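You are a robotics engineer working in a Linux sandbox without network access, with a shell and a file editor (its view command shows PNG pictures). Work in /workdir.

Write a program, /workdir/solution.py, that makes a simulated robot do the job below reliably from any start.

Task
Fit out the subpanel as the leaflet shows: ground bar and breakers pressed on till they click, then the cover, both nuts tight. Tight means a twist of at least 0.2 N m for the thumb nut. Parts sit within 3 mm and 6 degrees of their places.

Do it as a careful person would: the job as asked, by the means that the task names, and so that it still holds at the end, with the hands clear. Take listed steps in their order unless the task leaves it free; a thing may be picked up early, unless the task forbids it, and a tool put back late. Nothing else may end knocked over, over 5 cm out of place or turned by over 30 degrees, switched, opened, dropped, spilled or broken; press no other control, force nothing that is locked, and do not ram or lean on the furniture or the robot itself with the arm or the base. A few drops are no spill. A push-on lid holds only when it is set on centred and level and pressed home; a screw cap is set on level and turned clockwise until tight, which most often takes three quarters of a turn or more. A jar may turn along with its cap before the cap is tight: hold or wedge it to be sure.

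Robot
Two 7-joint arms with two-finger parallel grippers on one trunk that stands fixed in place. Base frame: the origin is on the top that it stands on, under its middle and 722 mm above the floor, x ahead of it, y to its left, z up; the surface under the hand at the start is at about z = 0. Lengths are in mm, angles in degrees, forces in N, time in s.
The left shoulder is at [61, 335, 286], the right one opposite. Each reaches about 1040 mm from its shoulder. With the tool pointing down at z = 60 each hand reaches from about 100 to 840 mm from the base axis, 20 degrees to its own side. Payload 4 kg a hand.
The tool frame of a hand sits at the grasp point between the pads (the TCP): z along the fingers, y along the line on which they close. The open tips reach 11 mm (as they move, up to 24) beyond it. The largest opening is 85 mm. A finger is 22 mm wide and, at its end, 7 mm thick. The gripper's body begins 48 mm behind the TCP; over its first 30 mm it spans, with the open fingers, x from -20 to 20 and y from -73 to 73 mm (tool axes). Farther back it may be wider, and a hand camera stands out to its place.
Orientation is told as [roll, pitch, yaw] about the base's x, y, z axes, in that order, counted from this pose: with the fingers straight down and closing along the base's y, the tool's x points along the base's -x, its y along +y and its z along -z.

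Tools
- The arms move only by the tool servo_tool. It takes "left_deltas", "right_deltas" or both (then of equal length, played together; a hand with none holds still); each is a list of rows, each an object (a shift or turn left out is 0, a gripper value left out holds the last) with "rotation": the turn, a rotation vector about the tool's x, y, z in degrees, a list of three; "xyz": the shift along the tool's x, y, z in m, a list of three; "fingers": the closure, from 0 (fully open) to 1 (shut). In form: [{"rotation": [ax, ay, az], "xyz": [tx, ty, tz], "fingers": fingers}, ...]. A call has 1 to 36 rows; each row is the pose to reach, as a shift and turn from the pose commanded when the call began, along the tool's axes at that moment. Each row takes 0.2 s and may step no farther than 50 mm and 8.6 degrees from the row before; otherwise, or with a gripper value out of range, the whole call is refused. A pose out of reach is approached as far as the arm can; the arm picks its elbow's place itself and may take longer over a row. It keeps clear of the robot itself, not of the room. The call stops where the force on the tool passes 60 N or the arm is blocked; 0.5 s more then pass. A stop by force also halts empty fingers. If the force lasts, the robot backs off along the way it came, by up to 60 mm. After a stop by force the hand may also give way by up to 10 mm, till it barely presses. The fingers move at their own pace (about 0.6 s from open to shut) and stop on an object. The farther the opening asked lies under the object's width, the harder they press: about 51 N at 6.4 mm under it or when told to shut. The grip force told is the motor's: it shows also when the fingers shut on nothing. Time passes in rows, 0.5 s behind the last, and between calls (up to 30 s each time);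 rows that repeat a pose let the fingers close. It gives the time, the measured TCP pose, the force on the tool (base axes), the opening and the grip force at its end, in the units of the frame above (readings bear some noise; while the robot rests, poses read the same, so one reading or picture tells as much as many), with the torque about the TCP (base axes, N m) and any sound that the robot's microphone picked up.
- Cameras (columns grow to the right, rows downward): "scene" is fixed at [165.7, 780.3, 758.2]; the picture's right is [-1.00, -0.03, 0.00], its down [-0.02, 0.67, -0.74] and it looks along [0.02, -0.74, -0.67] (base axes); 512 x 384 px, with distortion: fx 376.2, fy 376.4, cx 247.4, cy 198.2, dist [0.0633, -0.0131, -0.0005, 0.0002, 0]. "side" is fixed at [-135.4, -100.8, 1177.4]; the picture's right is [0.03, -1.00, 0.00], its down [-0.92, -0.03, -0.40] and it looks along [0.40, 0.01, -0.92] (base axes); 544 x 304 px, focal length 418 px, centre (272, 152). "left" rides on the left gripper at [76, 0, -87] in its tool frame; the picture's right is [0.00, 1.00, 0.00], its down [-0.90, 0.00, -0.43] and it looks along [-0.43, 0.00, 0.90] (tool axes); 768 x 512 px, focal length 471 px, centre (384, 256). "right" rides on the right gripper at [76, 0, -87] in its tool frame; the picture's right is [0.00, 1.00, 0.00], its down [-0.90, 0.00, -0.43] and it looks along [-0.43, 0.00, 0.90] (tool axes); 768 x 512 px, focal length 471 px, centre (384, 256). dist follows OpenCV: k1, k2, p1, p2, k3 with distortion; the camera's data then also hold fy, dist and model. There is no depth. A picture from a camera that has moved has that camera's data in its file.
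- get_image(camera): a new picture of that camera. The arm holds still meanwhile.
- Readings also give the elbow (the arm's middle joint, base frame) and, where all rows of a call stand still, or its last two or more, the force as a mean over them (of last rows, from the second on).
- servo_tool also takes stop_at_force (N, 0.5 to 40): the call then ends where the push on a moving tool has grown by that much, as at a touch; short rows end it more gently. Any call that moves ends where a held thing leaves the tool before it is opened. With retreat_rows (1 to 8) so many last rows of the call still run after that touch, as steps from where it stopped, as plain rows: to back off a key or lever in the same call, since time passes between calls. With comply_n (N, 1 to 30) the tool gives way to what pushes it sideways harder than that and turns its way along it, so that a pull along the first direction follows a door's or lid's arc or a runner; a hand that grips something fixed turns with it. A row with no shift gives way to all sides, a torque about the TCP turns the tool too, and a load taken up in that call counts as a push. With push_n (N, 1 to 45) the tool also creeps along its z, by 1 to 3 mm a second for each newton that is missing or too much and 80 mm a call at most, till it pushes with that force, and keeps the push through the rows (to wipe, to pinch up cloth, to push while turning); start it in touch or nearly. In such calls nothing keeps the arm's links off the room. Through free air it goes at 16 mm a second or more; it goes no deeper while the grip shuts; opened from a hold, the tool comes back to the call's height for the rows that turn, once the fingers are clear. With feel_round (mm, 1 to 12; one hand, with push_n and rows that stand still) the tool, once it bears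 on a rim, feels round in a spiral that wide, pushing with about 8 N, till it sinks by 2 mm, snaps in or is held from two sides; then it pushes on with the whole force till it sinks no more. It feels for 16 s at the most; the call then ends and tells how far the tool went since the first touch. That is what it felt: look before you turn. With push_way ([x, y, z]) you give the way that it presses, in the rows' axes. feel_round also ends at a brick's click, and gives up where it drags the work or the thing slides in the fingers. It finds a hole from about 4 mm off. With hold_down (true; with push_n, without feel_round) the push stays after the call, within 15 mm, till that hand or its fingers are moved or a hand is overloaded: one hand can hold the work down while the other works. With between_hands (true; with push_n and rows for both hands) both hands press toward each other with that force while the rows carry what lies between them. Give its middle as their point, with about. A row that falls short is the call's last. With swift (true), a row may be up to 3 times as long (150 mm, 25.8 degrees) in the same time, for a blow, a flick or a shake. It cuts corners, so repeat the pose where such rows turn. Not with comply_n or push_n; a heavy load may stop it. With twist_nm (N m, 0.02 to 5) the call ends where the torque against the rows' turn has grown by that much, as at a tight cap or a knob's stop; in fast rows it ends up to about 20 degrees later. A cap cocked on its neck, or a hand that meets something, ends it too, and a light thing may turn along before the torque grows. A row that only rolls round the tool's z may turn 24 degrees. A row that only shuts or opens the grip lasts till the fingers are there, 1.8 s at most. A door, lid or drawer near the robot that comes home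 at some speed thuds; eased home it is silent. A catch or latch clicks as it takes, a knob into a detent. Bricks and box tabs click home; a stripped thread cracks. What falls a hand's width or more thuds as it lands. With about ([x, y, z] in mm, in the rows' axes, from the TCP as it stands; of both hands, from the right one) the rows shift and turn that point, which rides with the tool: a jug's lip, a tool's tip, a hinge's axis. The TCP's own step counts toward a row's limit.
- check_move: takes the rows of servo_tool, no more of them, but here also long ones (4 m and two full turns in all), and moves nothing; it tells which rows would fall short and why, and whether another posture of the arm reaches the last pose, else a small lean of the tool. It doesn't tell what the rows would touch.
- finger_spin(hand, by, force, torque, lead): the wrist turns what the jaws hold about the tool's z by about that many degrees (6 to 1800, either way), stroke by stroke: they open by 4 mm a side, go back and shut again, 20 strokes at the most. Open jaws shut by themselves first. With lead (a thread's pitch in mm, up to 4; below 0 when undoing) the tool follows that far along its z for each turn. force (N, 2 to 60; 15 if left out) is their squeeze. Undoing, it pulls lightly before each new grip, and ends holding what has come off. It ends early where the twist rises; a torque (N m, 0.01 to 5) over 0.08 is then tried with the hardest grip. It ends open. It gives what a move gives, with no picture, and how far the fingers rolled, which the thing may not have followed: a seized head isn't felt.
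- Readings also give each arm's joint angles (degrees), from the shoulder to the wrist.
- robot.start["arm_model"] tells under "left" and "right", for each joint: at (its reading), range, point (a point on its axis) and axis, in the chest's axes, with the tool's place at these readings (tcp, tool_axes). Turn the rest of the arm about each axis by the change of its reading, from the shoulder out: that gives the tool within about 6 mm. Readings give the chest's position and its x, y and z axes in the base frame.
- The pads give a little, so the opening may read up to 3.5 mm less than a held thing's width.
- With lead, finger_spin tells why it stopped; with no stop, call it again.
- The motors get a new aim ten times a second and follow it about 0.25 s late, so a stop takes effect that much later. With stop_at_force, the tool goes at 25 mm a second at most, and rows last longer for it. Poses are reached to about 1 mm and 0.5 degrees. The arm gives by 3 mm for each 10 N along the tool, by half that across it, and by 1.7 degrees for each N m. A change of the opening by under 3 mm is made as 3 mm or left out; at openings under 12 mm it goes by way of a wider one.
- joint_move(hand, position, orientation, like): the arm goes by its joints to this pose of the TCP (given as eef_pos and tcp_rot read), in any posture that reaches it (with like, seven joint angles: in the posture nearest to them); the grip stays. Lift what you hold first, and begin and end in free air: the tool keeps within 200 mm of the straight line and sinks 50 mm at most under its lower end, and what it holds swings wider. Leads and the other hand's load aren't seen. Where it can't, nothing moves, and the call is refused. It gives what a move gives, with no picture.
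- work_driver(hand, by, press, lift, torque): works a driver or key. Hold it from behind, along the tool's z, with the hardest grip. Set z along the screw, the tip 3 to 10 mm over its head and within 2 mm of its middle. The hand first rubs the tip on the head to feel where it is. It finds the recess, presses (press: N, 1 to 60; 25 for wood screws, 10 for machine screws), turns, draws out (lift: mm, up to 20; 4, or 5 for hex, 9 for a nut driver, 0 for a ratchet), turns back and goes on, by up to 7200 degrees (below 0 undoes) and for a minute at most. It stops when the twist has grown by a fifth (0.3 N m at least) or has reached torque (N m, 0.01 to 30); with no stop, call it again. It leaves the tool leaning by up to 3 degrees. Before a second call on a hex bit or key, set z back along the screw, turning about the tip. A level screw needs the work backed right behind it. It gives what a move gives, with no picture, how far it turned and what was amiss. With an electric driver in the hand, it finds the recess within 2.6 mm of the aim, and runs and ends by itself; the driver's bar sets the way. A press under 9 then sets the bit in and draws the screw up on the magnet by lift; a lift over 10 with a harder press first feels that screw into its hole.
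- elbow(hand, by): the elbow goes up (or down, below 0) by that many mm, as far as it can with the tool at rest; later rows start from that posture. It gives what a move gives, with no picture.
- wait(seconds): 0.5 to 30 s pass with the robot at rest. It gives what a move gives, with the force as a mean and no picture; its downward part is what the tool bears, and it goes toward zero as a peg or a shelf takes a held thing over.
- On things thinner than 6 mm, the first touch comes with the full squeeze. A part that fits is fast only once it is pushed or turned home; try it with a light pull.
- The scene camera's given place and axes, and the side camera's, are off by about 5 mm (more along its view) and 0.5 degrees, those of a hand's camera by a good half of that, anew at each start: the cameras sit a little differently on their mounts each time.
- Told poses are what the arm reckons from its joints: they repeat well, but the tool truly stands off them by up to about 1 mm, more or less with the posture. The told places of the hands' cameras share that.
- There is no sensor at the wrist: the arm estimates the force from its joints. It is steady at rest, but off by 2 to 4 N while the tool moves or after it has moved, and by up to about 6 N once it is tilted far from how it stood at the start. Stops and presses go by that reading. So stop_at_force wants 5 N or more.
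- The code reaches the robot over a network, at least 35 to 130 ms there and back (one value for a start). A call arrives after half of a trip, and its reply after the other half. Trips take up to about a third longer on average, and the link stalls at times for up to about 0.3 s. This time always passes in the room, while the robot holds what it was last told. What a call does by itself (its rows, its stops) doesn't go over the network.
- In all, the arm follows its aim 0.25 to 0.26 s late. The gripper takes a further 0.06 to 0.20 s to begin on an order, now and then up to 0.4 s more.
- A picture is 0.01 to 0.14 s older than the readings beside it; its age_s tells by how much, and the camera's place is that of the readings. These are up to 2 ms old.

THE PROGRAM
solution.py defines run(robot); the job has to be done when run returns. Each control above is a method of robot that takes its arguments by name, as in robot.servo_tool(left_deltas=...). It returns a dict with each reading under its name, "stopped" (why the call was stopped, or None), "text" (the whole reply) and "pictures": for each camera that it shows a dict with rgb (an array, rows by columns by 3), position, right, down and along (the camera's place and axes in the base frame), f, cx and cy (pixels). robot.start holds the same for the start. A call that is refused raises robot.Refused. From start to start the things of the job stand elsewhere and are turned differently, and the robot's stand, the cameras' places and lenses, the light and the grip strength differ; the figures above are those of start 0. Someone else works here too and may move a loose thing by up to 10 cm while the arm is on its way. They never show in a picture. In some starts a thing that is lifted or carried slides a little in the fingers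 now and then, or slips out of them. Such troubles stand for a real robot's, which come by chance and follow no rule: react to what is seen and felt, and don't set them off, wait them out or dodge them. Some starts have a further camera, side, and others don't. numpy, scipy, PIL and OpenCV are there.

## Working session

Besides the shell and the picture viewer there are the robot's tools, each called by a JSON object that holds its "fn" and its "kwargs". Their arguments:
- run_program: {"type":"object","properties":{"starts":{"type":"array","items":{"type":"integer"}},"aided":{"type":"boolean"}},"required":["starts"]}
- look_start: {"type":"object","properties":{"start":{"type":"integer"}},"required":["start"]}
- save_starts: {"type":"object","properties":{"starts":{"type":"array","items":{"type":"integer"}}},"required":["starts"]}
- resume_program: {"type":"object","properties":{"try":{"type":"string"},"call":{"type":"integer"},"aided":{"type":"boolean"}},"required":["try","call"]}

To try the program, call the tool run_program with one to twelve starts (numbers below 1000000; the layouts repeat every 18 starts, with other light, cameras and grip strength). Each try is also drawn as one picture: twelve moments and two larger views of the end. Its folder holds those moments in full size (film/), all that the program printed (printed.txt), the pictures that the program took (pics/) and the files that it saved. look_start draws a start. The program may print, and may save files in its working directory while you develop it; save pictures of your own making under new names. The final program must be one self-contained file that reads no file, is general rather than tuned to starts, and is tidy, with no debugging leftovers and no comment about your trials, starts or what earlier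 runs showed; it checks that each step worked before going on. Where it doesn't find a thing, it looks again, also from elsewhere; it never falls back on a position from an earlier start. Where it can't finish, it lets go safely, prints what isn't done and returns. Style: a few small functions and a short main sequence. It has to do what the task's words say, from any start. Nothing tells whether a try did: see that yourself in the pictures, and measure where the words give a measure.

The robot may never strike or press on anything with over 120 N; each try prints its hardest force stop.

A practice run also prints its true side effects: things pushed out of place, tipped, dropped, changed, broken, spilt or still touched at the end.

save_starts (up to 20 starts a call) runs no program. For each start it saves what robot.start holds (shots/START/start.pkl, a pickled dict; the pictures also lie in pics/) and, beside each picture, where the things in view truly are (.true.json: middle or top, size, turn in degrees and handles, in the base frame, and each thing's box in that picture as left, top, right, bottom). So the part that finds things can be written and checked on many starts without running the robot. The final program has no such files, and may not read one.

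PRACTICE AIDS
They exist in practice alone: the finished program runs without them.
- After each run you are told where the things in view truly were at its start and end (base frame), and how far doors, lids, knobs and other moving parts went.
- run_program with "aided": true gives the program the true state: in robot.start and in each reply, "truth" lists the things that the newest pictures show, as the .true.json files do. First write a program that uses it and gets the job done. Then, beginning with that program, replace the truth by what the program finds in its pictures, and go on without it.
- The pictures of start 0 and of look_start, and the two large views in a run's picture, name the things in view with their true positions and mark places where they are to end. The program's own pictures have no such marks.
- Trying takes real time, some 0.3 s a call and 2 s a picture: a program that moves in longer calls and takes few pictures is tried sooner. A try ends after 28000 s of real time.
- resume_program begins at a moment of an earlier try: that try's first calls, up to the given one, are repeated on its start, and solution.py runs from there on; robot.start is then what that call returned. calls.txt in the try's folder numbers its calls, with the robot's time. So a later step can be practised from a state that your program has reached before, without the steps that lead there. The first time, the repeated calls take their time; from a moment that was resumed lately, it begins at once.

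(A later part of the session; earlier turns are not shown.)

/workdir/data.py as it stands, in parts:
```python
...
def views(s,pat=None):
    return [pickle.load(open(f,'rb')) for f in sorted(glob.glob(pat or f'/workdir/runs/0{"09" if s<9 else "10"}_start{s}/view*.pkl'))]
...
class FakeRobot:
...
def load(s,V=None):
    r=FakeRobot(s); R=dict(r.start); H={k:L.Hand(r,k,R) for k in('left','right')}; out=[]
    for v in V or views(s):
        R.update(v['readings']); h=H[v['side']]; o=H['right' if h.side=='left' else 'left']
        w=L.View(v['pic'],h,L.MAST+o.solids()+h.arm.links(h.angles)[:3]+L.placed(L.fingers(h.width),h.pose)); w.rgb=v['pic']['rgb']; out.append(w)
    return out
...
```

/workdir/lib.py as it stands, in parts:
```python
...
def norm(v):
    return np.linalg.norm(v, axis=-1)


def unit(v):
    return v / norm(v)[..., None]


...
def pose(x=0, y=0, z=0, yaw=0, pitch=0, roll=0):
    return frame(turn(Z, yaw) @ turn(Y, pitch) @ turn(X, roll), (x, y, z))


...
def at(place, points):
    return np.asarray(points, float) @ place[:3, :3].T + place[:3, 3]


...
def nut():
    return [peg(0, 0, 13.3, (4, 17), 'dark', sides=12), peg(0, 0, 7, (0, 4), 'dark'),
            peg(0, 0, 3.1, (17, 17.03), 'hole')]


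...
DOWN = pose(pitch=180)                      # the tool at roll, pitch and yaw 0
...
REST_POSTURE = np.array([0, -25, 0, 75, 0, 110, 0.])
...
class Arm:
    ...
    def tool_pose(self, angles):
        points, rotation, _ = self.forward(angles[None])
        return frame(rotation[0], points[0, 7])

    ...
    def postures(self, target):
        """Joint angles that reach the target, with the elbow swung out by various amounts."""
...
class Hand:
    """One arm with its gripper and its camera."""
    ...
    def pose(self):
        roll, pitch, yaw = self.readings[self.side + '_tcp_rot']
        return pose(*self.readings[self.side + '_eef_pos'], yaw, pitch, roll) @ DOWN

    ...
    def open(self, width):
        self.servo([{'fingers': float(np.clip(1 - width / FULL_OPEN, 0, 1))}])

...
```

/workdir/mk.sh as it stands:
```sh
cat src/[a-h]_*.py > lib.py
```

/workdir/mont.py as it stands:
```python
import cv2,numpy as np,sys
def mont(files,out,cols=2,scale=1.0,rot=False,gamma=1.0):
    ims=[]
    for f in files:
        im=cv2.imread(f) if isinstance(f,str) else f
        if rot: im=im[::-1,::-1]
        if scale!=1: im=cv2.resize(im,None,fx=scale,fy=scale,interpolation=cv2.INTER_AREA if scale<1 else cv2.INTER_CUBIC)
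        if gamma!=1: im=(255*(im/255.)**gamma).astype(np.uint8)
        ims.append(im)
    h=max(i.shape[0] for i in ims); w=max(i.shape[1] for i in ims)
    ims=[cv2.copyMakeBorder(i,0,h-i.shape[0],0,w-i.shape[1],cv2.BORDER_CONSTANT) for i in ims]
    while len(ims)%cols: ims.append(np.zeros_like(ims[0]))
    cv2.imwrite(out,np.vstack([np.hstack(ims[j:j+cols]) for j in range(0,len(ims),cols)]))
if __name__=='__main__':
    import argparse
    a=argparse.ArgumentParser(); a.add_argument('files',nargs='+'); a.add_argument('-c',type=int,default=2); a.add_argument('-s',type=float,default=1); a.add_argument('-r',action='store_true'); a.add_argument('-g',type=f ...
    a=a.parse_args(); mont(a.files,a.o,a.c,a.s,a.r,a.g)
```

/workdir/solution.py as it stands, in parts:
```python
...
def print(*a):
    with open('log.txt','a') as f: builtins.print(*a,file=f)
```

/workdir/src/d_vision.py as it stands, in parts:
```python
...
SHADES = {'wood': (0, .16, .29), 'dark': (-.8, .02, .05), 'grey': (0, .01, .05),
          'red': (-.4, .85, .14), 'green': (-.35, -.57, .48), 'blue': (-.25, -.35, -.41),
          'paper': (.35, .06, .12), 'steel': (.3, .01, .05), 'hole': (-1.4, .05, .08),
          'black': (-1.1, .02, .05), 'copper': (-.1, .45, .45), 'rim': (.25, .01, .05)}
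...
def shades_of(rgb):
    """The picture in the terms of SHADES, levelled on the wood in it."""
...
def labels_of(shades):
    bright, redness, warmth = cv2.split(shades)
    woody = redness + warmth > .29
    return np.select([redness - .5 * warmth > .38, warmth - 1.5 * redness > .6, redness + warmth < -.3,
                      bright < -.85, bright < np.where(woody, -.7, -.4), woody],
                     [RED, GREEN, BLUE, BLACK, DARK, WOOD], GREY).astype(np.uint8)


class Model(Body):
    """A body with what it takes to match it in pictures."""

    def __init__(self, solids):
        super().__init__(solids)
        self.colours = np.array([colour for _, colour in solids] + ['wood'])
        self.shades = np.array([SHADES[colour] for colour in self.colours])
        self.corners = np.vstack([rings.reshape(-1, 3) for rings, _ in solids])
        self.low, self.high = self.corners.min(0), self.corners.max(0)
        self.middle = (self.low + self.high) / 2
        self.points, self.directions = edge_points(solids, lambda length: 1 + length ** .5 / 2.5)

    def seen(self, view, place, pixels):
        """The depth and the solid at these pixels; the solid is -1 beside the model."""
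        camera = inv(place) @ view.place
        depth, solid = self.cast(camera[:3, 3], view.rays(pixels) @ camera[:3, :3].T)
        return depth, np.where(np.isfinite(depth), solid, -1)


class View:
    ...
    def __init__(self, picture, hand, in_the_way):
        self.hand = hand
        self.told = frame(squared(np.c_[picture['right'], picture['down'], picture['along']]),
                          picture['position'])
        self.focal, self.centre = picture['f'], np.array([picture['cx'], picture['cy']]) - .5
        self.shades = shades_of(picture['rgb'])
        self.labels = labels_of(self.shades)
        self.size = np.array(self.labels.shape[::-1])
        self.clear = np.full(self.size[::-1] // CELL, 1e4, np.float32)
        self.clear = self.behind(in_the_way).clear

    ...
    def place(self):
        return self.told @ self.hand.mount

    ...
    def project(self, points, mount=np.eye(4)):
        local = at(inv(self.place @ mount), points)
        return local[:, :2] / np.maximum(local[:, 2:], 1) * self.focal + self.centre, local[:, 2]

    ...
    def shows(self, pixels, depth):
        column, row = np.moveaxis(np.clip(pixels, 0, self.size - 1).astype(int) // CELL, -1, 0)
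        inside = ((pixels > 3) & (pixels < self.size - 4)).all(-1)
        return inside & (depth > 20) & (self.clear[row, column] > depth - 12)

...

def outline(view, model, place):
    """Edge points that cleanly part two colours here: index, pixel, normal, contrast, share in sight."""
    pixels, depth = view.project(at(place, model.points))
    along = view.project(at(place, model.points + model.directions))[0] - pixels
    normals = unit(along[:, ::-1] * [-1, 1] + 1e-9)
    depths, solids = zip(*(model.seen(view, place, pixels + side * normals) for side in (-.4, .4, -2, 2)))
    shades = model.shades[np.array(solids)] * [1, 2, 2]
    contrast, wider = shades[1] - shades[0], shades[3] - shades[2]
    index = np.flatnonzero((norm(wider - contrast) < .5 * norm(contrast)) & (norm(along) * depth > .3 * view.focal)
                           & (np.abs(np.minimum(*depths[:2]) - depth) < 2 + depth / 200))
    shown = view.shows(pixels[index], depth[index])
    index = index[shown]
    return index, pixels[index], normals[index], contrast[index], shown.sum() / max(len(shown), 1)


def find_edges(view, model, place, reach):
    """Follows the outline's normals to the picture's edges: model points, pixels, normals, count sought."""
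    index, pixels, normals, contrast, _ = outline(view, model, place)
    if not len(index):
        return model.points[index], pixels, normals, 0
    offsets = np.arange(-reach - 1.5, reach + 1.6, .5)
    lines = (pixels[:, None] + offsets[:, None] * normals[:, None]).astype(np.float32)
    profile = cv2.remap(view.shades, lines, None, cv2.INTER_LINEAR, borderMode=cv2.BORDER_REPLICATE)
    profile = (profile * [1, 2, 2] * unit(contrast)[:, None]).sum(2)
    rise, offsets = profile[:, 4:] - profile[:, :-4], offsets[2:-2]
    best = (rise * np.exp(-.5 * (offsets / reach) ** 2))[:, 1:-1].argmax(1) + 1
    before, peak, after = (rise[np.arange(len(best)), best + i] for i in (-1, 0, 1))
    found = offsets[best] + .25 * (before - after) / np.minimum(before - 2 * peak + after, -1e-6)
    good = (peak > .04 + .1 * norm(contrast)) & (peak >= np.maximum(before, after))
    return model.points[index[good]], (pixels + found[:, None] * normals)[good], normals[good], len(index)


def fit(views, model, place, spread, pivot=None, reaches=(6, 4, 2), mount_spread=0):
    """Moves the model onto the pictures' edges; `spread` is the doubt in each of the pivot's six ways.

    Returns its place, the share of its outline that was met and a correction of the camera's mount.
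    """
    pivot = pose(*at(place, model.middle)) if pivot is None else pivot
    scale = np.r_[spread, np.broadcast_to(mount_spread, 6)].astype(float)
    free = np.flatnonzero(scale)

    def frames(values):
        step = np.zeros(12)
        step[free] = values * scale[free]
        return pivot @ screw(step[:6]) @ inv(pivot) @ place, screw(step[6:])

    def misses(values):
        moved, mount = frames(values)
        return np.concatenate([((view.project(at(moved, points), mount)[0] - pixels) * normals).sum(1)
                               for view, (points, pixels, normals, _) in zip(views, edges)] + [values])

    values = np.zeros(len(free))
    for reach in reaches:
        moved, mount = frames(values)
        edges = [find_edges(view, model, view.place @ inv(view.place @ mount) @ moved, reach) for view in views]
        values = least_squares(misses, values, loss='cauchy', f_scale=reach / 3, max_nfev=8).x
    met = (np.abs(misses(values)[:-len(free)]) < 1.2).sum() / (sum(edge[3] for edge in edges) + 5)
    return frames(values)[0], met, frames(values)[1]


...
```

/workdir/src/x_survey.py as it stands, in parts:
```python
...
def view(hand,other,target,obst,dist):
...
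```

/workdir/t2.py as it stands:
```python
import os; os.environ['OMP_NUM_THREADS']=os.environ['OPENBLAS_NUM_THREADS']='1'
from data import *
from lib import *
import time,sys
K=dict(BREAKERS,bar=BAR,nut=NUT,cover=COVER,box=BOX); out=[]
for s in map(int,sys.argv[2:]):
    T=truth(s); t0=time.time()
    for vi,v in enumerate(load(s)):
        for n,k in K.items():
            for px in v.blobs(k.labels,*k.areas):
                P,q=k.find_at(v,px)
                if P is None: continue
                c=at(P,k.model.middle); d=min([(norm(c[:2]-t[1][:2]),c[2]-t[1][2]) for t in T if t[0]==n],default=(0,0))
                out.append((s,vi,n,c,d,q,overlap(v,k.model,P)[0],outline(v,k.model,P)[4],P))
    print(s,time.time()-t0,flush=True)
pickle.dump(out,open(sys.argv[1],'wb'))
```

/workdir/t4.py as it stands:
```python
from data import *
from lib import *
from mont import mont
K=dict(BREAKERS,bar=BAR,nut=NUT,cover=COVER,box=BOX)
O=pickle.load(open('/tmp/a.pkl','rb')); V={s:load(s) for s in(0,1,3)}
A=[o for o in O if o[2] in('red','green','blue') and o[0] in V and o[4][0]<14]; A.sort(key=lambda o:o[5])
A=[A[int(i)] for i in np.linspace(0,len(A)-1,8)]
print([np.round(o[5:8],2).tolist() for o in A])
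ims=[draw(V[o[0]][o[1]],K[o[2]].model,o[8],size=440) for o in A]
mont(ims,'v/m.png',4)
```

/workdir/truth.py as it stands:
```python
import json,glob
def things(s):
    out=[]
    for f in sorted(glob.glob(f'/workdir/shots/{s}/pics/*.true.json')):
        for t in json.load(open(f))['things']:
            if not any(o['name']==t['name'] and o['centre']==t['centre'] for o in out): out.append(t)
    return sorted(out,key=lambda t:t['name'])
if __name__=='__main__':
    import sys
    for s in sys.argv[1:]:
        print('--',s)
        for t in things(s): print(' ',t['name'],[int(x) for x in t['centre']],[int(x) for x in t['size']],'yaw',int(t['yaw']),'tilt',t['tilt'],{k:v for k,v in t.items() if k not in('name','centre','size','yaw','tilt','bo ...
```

View /workdir/v/m.png

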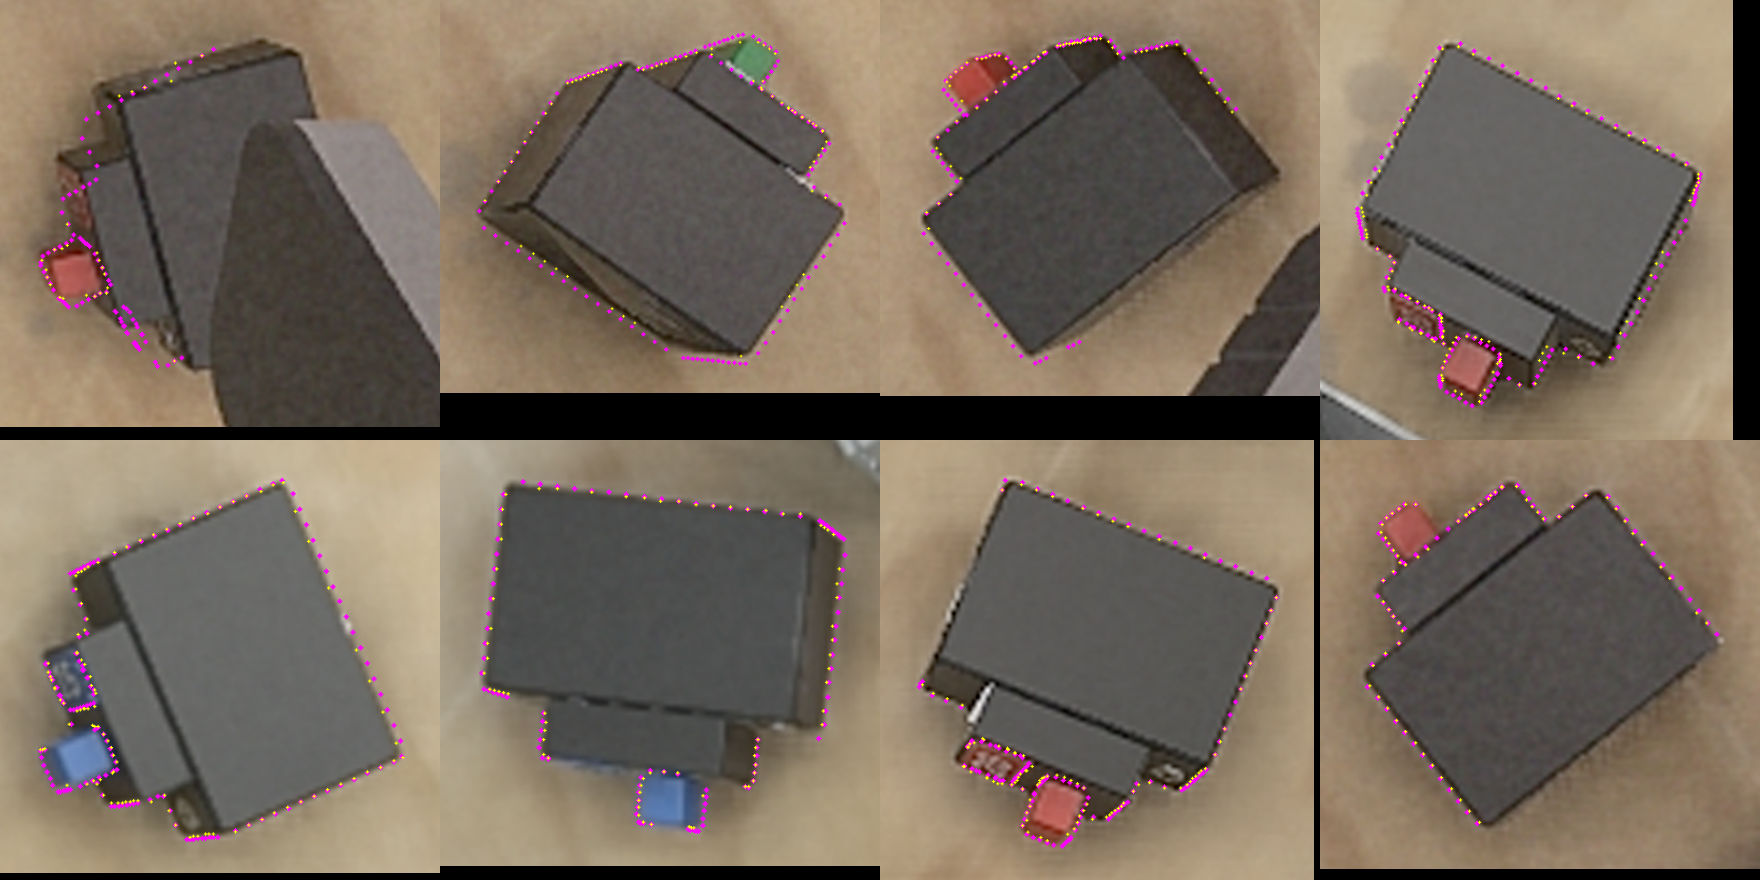

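```bash
cd /workdir; python3 - <<'E'
p='src/d_vision.py'; s=open(p).read()
old=s[s.index("def outline("):s.index("def fit(")]
new='''def outline(view, model, place):
    """Edge points that cleanly part two colours here: index, pixel, normal, contrast, share in sight."""
    pixels, depth = view.project(at(place, model.points))
    along = view.project(at(place, model.points + model.directions))[0] - pixels
    normals = unit(along[:, ::-1] * [-1, 1] + 1e-9)
    index = np.flatnonzero((model.seen(view, place, pixels)[0] > depth - 1)
                           & (norm(along) * depth > .3 * view.focal))
    tones = [model.tones[model.seen(view, place, (pixels + side * normals)[index])[1]]
             for side in (-.4, .4, -2, 2)]
    contrast, wider = tones[1] - tones[0], tones[3] - tones[2]
    clean = norm(wider - contrast) < .5 * norm(contrast)
    chosen = clean & view.shows(pixels[index], depth[index])
    index = index[chosen]
    return index, pixels[index], normals[index], contrast[chosen], len(index) / max(clean.sum(), 1)


def find_edges(view, model, place, reach):
    """Follows the outline's normals to the picture's edges: model points, pixels, normals, count sought."""
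    index, pixels, normals, contrast, _ = outline(view, model, place)
    if not len(index):
        return model.points[index], pixels, normals, 0
    offsets = np.arange(-reach - 1.5, reach + 1.6, .5)
    lines = (pixels[:, None] + offsets[:, None] * normals[:, None]).astype(np.float32)
    profile = cv2.remap(view.tones, lines, None, cv2.INTER_LINEAR, borderMode=cv2.BORDER_REPLICATE)
    profile = (profile * unit(contrast)[:, None]).sum(2)
    rise, offsets = profile[:, 4:] - profile[:, :-4], offsets[2:-2]
    best = (rise * np.exp(-.5 * (offsets / reach) ** 2))[:, 1:-1].argmax(1) + 1
    before, peak, after = (rise[np.arange(len(best)), best + i] for i in (-1, 0, 1))
    found = offsets[best] + .25 * (before - after) / np.minimum(before - 2 * peak + after, -1e-6)
    good = (peak > .03 + .08 * norm(contrast)) & (peak >= np.maximum(before, after))
    return model.points[index[good]], (pixels + found[:, None] * normals)[good], normals[good], len(index)


'''
s=s.replace(old,new)
s=s.replace('''class Model(Body):''','''def tones_of(shades):
    """Shades on a linear scale, on which a blurred edge stays in its place."""
    tones = shades * np.float32(2)
    tones[..., 0] = 1
    return tones * np.exp(shades[..., :1])


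class Model(Body):''')
s=s.replace("self.shades = np.array([SHADES[colour] for colour in self.colours])","self.tones = tones_of(np.array([SHADES[colour] for colour in self.colours]))")
s=s.replace('''        self.shades = shades_of(picture['rgb'])
        self.labels = labels_of(self.shades)
''','''        shades = shades_of(picture['rgb'])
        self.tones, self.labels = tones_of(shades), labels_of(shades)
''')
s=s.replace('''    met = (np.abs(misses(values)[:-len(free)]) < 1.2).sum() / (sum(edge[3] for edge in edges) + 5)
''','''    near = .9 + .4 * views[0].focal / norm(views[0].place[:3, 3] - pivot[:3, 3])
    met = (np.abs(misses(values)[:-len(free)]) < near).sum() / (sum(edge[3] for edge in edges) + 10)
''')
open(p,'w').write(s)
E
cat > t3.py <<'E'
import pickle,numpy as np
O=pickle.load(open('/tmp/a.pkl','rb'))+pickle.load(open('/tmp/b.pkl','rb'))
for n in 'green red blue bar nut cover'.split():
    A=[o for o in O if o[2]==n and o[7]>.5]; good=[o for o in A if o[4][0]<14 and abs(o[4][1])<(14 if n=='cover' else 4)]; bad=[o for o in A if not any(o is g for g in good)]
    print(n,len(good),'q',np.percentile([o[5] for o in good],[0,5,25,50]).round(2),'ov',np.percentile([o[6] for o in good],[0,5,25,50]).round(2),'err',np.percentile([o[4][0] for o in good],[50,90,100]).round(1),'bad',len(bad),*[f'{o[0]}/{o[1]} q{o[5]:.2f} o{o[6]:.2f} s{o[7]:.2f} d{o[4][0]:.0f};' for o in sorted(bad,key=lambda o:-o[5])[:4]])
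for s in range(18):
    B=sorted([o for o in O if o[2]=='box' and o[0]==s],key=lambda o:-o[5]*o[7])
    print(s,*[f'{o[3][0]:.0f},{o[3][1]:.0f} y{np.degrees(np.arctan2(o[8][1,0],o[8][0,0])):.0f} q{o[5]:.2f} o{o[6]:.2f} s{o[7]:.2f};' for o in B[:4]])
E
sh mk.sh; (python3 t2.py /tmp/a.pkl 0 1 2 3 4 5 6 7 8 >/dev/null &  python3 t2.py /tmp/b.pkl 9 10 11 12 13 14 15 16 17 >/dev/null; wait); python3 t3.py
```

```text
green 47 q [0.28 0.35 0.42 0.48] ov [0.64 0.7  0.85 0.88] err [ 3.5  7.3 10.9] bad 73 13/0 q0.35 o0.87 s1.00 d11; 14/4 q0.26 o0.69 s0.61 d388; 12/5 q0.23 o0.74 s0.51 d142; 16/2 q0.20 o0.66 s0.71 d369;
red 149 q [0.16 0.33 0.42 0.52] ov [0.68 0.77 0.84 0.87] err [ 3.7  7.  14. ] bad 85 3/9 q0.39 o0.85 s0.82 d16; 13/0 q0.33 o0.79 s1.00 d18; 16/1 q0.24 o0.75 s0.51 d57; 14/0 q0.20 o0.71 s0.60 d25;
blue 150 q [0.1  0.29 0.42 0.52] ov [0.67 0.73 0.83 0.87] err [ 3.8  7.4 11.2] bad 54 3/4 q0.32 o0.77 s0.72 d18; 14/1 q0.22 o0.60 s0.63 d486; 12/0 q0.21 o0.78 s1.00 d19; 12/4 q0.21 o0.68 s0.69 d2;
bar 56 q [0.16 0.3  0.51 0.59] ov [0.75 0.8  0.89 0.93] err [ 4.5  8.1 13.1] bad 26 9/5 q0.29 o0.77 s0.74 d42; 16/0 q0.26 o0.72 s0.54 d19; 9/8 q0.23 o0.68 s0.65 d561; 7/8 q0.23 o0.69 s1.00 d580;
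nut 107 q [0.47 0.59 0.66 0.7 ] ov [0.79 0.86 0.94 0.95] err [4.  6.6 9.9] bad 57 9/1 q0.41 o0.66 s1.00 d464; 9/5 q0.41 o0.67 s0.67 d451; 7/6 q0.38 o0.66 s1.00 d424; 0/6 q0.38 o0.67 s0.67 d715;
cover 33 q [0.5  0.53 0.59 0.65] ov [0.72 0.75 0.8  0.84] err [3.3 5.2 7.8] bad 1 13/8 q0.29 o0.67 s0.57 d17;
0 304,-180 y-90 q0.72 o0.89 s0.91; 297,-182 y-90 q0.58 o0.78 s0.49; 297,-157 y-90 q0.26 o0.71 s0.49;
1 298,-177 y-90 q0.58 o0.79 s0.49; 302,-211 y-90 q0.29 o0.82 s0.88; 299,-150 y-90 q0.23 o0.69 s0.50;
2 253,-127 y-90 q0.53 o0.88 s0.97; 250,-134 y-90 q0.61 o0.85 s0.67; 251,-109 y-90 q0.28 o0.72 s0.53;
3 302,-305 y-90 q0.32 o0.73 s0.56; 301,-273 y-90 q0.52 o0.69 s0.24;
4 301,-78 y-90 q0.46 o0.91 s1.00; 298,-79 y-90 q0.47 o0.88 s0.75; 303,-78 y-90 q0.47 o0.79 s0.61;
5 301,-207 y-90 q0.42 o0.84 s0.88; 302,-181 y-90 q0.68 o0.80 s0.48; 301,-155 y-90 q0.31 o0.70 s0.50;
6 298,125 y-90 q0.47 o0.91 s0.97; 299,127 y-90 q0.56 o0.81 s0.63; 297,126 y-90 q0.61 o0.80 s0.56;
7 303,17 y-90 q0.40 o0.88 s0.83; 301,15 y-90 q0.48 o0.84 s0.66;
8 587,-1 y-0 q0.63 o0.87 s0.94; 585,-2 y-0 q0.63 o0.83 s0.76; 583,4 y0 q0.40 o0.89 s0.92; 585,4 y-0 q0.36 o0.83 s0.76;
9 297,-80 y-90 q0.69 o0.93 s1.00; 295,-78 y-90 q0.72 o0.87 s0.76; 295,-80 y-90 q0.71 o0.86 s0.66;
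10 337,-200 y-46 q0.34 o0.92 s1.00; 338,-197 y-45 q0.53 o0.74 s0.44;
11 302,-277 y-90 q0.70 o0.85 s0.74; 301,-306 y-90 q0.34 o0.73 s0.56; 295,-278 y-90 q0.51 o0.69 s0.24;
12 297,-78 y-90 q0.53 o0.83 s0.75; 297,-78 y-90 q0.52 o0.83 s0.67; 297,-78 y-90 q0.31 o0.91 s1.00;
13 302,-78 y-90 q0.79 o0.93 s1.00; 301,-80 y-90 q0.66 o0.88 s0.75;
14 623,-51 y-0 q0.60 o0.90 s0.86; 634,-46 y0 q0.51 o0.86 s0.78; 631,-47 y0 q0.45 o0.80 s0.59; 582,-50 y0 q0.21 o0.69 s0.51;
15 297,223 y-90 q0.62 o0.73 s0.43; 300,196 y-90 q0.29 o0.71 s0.46;
16 302,-31 y-90 q0.72 o0.90 s0.95; 296,-33 y-90 q0.55 o0.86 s0.65;
17 631,-48 y-1 q0.66 o0.93 s1.00; 632,-49 y0 q0.64 o0.86 s0.77; 633,-49 y-0 q0.61 o0.79 s0.59;
```

```bash
cd /workdir; sed -i 's/linspace(0,len(A)-1,8)/linspace(4,len(A)-5,6)/; s/size=440/s=8,size=560/; s/,4)$/,3)/' t4.py; python3 t4.py
```

```text
[[0.2, 0.78, 0.62], [0.43, 0.87, 0.96], [0.5, 0.85, 1.0], [0.57, 0.93, 1.0], [0.63, 0.87, 0.92], [0.7, 0.93, 1.0]]
```

View /workdir/v/m.png

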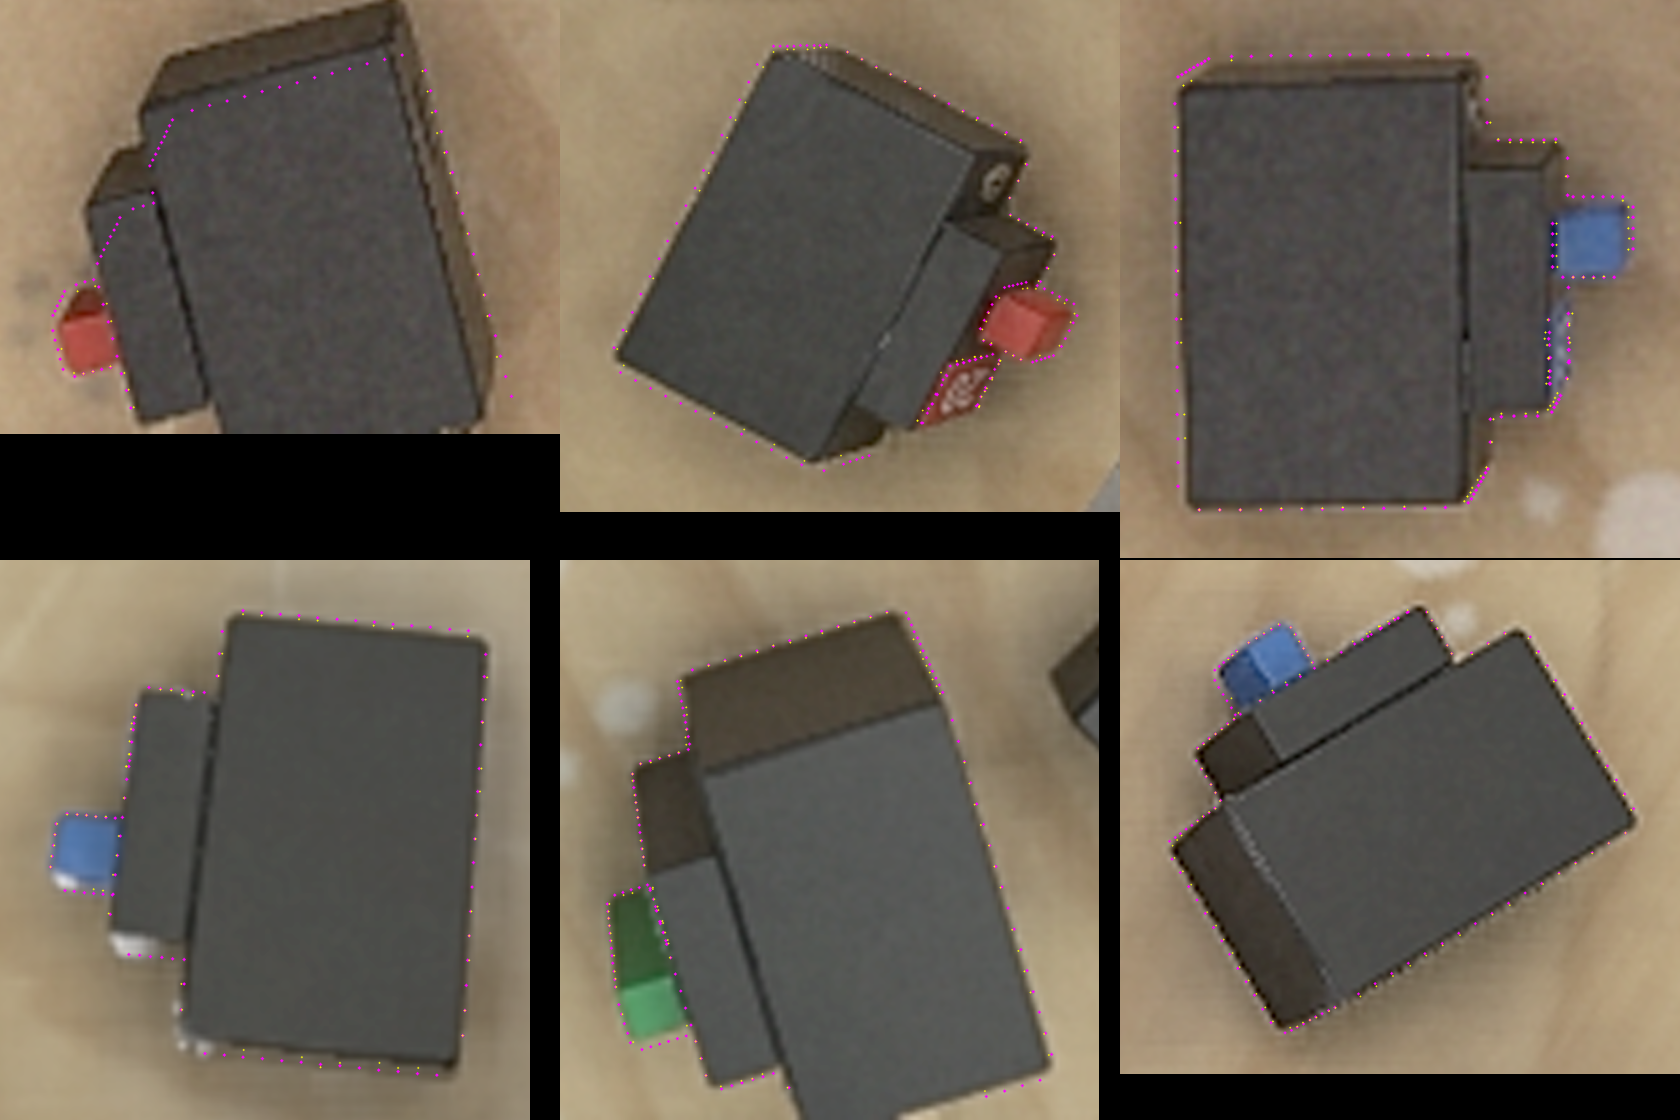

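```bash
cd /workdir; python3 - <<'E'
p='src/d_vision.py'; s=open(p).read()
old=s[s.index("    rise, offsets = profile"):s.index("def fit(")]
new='''    rise, offsets = profile[:, 4:] - profile[:, :-4], offsets[3:-3]
    before, here, after = rise[:, :-2], rise[:, 1:-1], rise[:, 2:]
    peaks = here * (here >= np.maximum(before, after))
    best = np.arange(len(index)), (peaks * np.exp(-.5 * (offsets / reach) ** 2)).argmax(1)
    found = offsets[best[1]] + .25 * ((before - after) / np.minimum(before - 2 * here + after, -1e-6))[best]
    good = peaks[best] > .03 + .08 * norm(contrast)
    return model.points[index[good]], (pixels + found[:, None] * normals)[good], normals[good], len(index)


'''
s=s.replace(old,new).replace("np.arange(-reach - 1.5, reach + 1.6, .5)","np.arange(-reach - 2, reach + 2.1, .5)")
open(p,'w').write(s)
E
sh mk.sh; (python3 t2.py /tmp/a.pkl 0 1 2 3 4 5 6 7 8 >/dev/null &  python3 t2.py /tmp/b.pkl 9 10 11 12 13 14 15 16 17 >/dev/null; wait); python3 t3.py
```

```text
green 47 q [0.35 0.5  0.62 0.69] ov [0.64 0.7  0.85 0.88] err [ 3.6  7.3 10.9] bad 70 13/0 q0.37 o0.87 s1.00 d11; 14/4 q0.35 o0.71 s0.61 d388; 8/4 q0.33 o0.70 s0.65 d178; 10/1 q0.29 o0.68 s0.58 d363;
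red 150 q [0.28 0.5  0.63 0.71] ov [0.68 0.76 0.84 0.88] err [ 3.7  7.4 10.8] bad 89 3/9 q0.50 o0.82 s0.86 d3; 13/0 q0.38 o0.79 s1.00 d17; 14/0 q0.36 o0.78 s0.69 d27; 0/0 q0.33 o0.76 s1.00 d53;
blue 151 q [0.18 0.47 0.63 0.71] ov [0.67 0.73 0.83 0.87] err [ 3.7  7.3 13.3] bad 51 12/0 q0.33 o0.78 s1.00 d19; 12/4 q0.29 o0.68 s0.69 d2; 7/1 q0.29 o0.79 s1.00 d14; 6/0 q0.28 o0.78 s0.79 d22;
bar 56 q [0.35 0.47 0.65 0.77] ov [0.71 0.81 0.89 0.93] err [ 4.7  7.5 13.1] bad 26 16/0 q0.35 o0.74 s0.53 d15; 9/5 q0.34 o0.80 s0.73 d41; 2/7 q0.33 o0.68 s1.00 d291; 7/8 q0.29 o0.69 s1.00 d580;
nut 106 q [0.7  0.76 0.84 0.85] ov [0.81 0.87 0.94 0.95] err [4.  6.5 9.9] bad 58 7/6 q0.56 o0.66 s1.00 d424; 3/6 q0.56 o0.66 s1.00 d398; 11/6 q0.52 o0.66 s1.00 d381; 12/5 q0.52 o0.68 s0.89 d584;
cover 33 q [0.65 0.69 0.74 0.78] ov [0.72 0.75 0.8  0.84] err [3.5 5.2 7.6] bad 1 13/8 q0.33 o0.67 s0.57 d17;
0 304,-180 y-90 q0.87 o0.89 s0.91; 297,-182 y-90 q0.71 o0.77 s0.49; 297,-157 y-90 q0.34 o0.71 s0.49;
1 298,-177 y-90 q0.74 o0.79 s0.49; 302,-217 y-90 q0.33 o0.79 s0.87; 299,-151 y-91 q0.30 o0.70 s0.50;
2 253,-127 y-90 q0.78 o0.88 s0.97; 250,-134 y-90 q0.76 o0.85 s0.67; 251,-109 y-90 q0.34 o0.72 s0.53;
3 302,-305 y-90 q0.41 o0.73 s0.56; 301,-273 y-90 q0.63 o0.69 s0.24;
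4 301,-78 y-90 q0.71 o0.92 s1.00; 298,-79 y-90 q0.65 o0.88 s0.75; 303,-78 y-90 q0.60 o0.79 s0.61;
5 301,-207 y-90 q0.50 o0.84 s0.88; 302,-181 y-90 q0.76 o0.80 s0.48; 301,-155 y-90 q0.37 o0.70 s0.50;
6 298,124 y-90 q0.70 o0.91 s0.97; 299,128 y-90 q0.71 o0.82 s0.63; 297,126 y-90 q0.74 o0.80 s0.56;
7 303,17 y-90 q0.60 o0.88 s0.83; 301,15 y-90 q0.60 o0.83 s0.66;
8 587,-1 y0 q0.75 o0.87 s0.94; 585,-2 y-0 q0.78 o0.83 s0.76; 583,4 y0 q0.57 o0.89 s0.92; 585,4 y-1 q0.52 o0.83 s0.76;
9 297,-81 y-90 q0.91 o0.93 s1.00; 295,-78 y-90 q0.84 o0.87 s0.76; 295,-80 y-90 q0.82 o0.86 s0.66;
10 338,-201 y-45 q0.48 o0.92 s1.00; 338,-196 y-45 q0.72 o0.74 s0.44;
11 302,-277 y-90 q0.84 o0.85 s0.74; 301,-306 y-90 q0.40 o0.73 s0.56; 295,-278 y-90 q0.65 o0.70 s0.24;
12 297,-78 y-90 q0.76 o0.82 s0.75; 297,-79 y-90 q0.49 o0.91 s1.00; 297,-78 y-90 q0.71 o0.83 s0.67;
13 302,-78 y-90 q0.92 o0.93 s1.00; 301,-80 y-90 q0.82 o0.88 s0.75;
14 623,-51 y-0 q0.77 o0.90 s0.86; 634,-46 y0 q0.64 o0.86 s0.78; 631,-47 y0 q0.58 o0.80 s0.59; 582,-50 y0 q0.24 o0.69 s0.51;
15 297,223 y-90 q0.72 o0.73 s0.43; 300,196 y-90 q0.38 o0.71 s0.46;
16 302,-31 y-90 q0.89 o0.90 s0.95; 296,-33 y-90 q0.72 o0.86 s0.66;
17 631,-48 y-0 q0.82 o0.93 s1.00; 632,-49 y0 q0.77 o0.86 s0.77; 633,-49 y-0 q0.71 o0.79 s0.59;
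```

```bash
cd /workdir
python3 - <<'E'
from data import *
from lib import *
r=FakeRobot(0); h=Hand(r,'right',dict(r.start)); a=h.arm
print(a.low,a.high,a.upper,a.fore,a.hand,a.shoulder); print(a.tool_pose(REST_POSTURE).round(2))
for p in [(760,-48),(715,1),(720,-74)]:
  for z in (95,130):
    b=np.degrees(np.arctan2(p[1]+335,p[0]-61))
    print(p,z,[(t,len(a.postures(pose(*p,z,yaw=b,pitch=-t)@DOWN))) for t in (0,3,5,8,10,12,15)])
E
grep -h -i -m3 'heard\|snap' -r runs/00[5-8]*/printed.txt runs/00[5-8]*/calls.txt | cut -c1-400 | head
```

```text
[-175. -126. -175.    2. -175. -117. -175.] [175. 126. 175. 145. 175. 117. 175.] 420.76326973284466 314.32866537969016 309.50047618519716 [  60.2 -330.   285.8]
[[ 9.4000e-01 -0.0000e+00  3.4000e-01  2.2893e+02]
 [-0.0000e+00 -1.0000e+00 -0.0000e+00 -3.2880e+02]
 [ 3.4000e-01  0.0000e+00 -9.4000e-01  5.7842e+02]
 [ 0.0000e+00  0.0000e+00  0.0000e+00  1.0000e+00]]
(760, -48) 95 [(0, 0), (3, 0), (5, 0), (8, 2), (10, 3), (12, 4), (15, 4)]
(760, -48) 130 [(0, 0), (3, 0), (5, 0), (8, 0), (10, 2), (12, 3), (15, 4)]
(715, 1) 95 [(0, 0), (3, 0), (5, 2), (8, 4), (10, 4), (12, 4), (15, 4)]
(715, 1) 130 [(0, 0), (3, 0), (5, 2), (8, 3), (10, 4), (12, 4), (15, 4)]
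(720, -74) 95 [(0, 2), (3, 4), (5, 4), (8, 4), (10, 4), (12, 4), (15, 6)]
(720, -74) 130 [(0, 1), (3, 3), (5, 4), (8, 4), (10, 4), (12, 4), (15, 5)]
step t 45.2 [273.9, -141.9, 87.8] [0.1, 0.0, 90.0] F [-7.0, -1.8, 17.5] M [-0.03, -0.34, 0.13] w 42.1 g 50.6  ['heard: snap']
```

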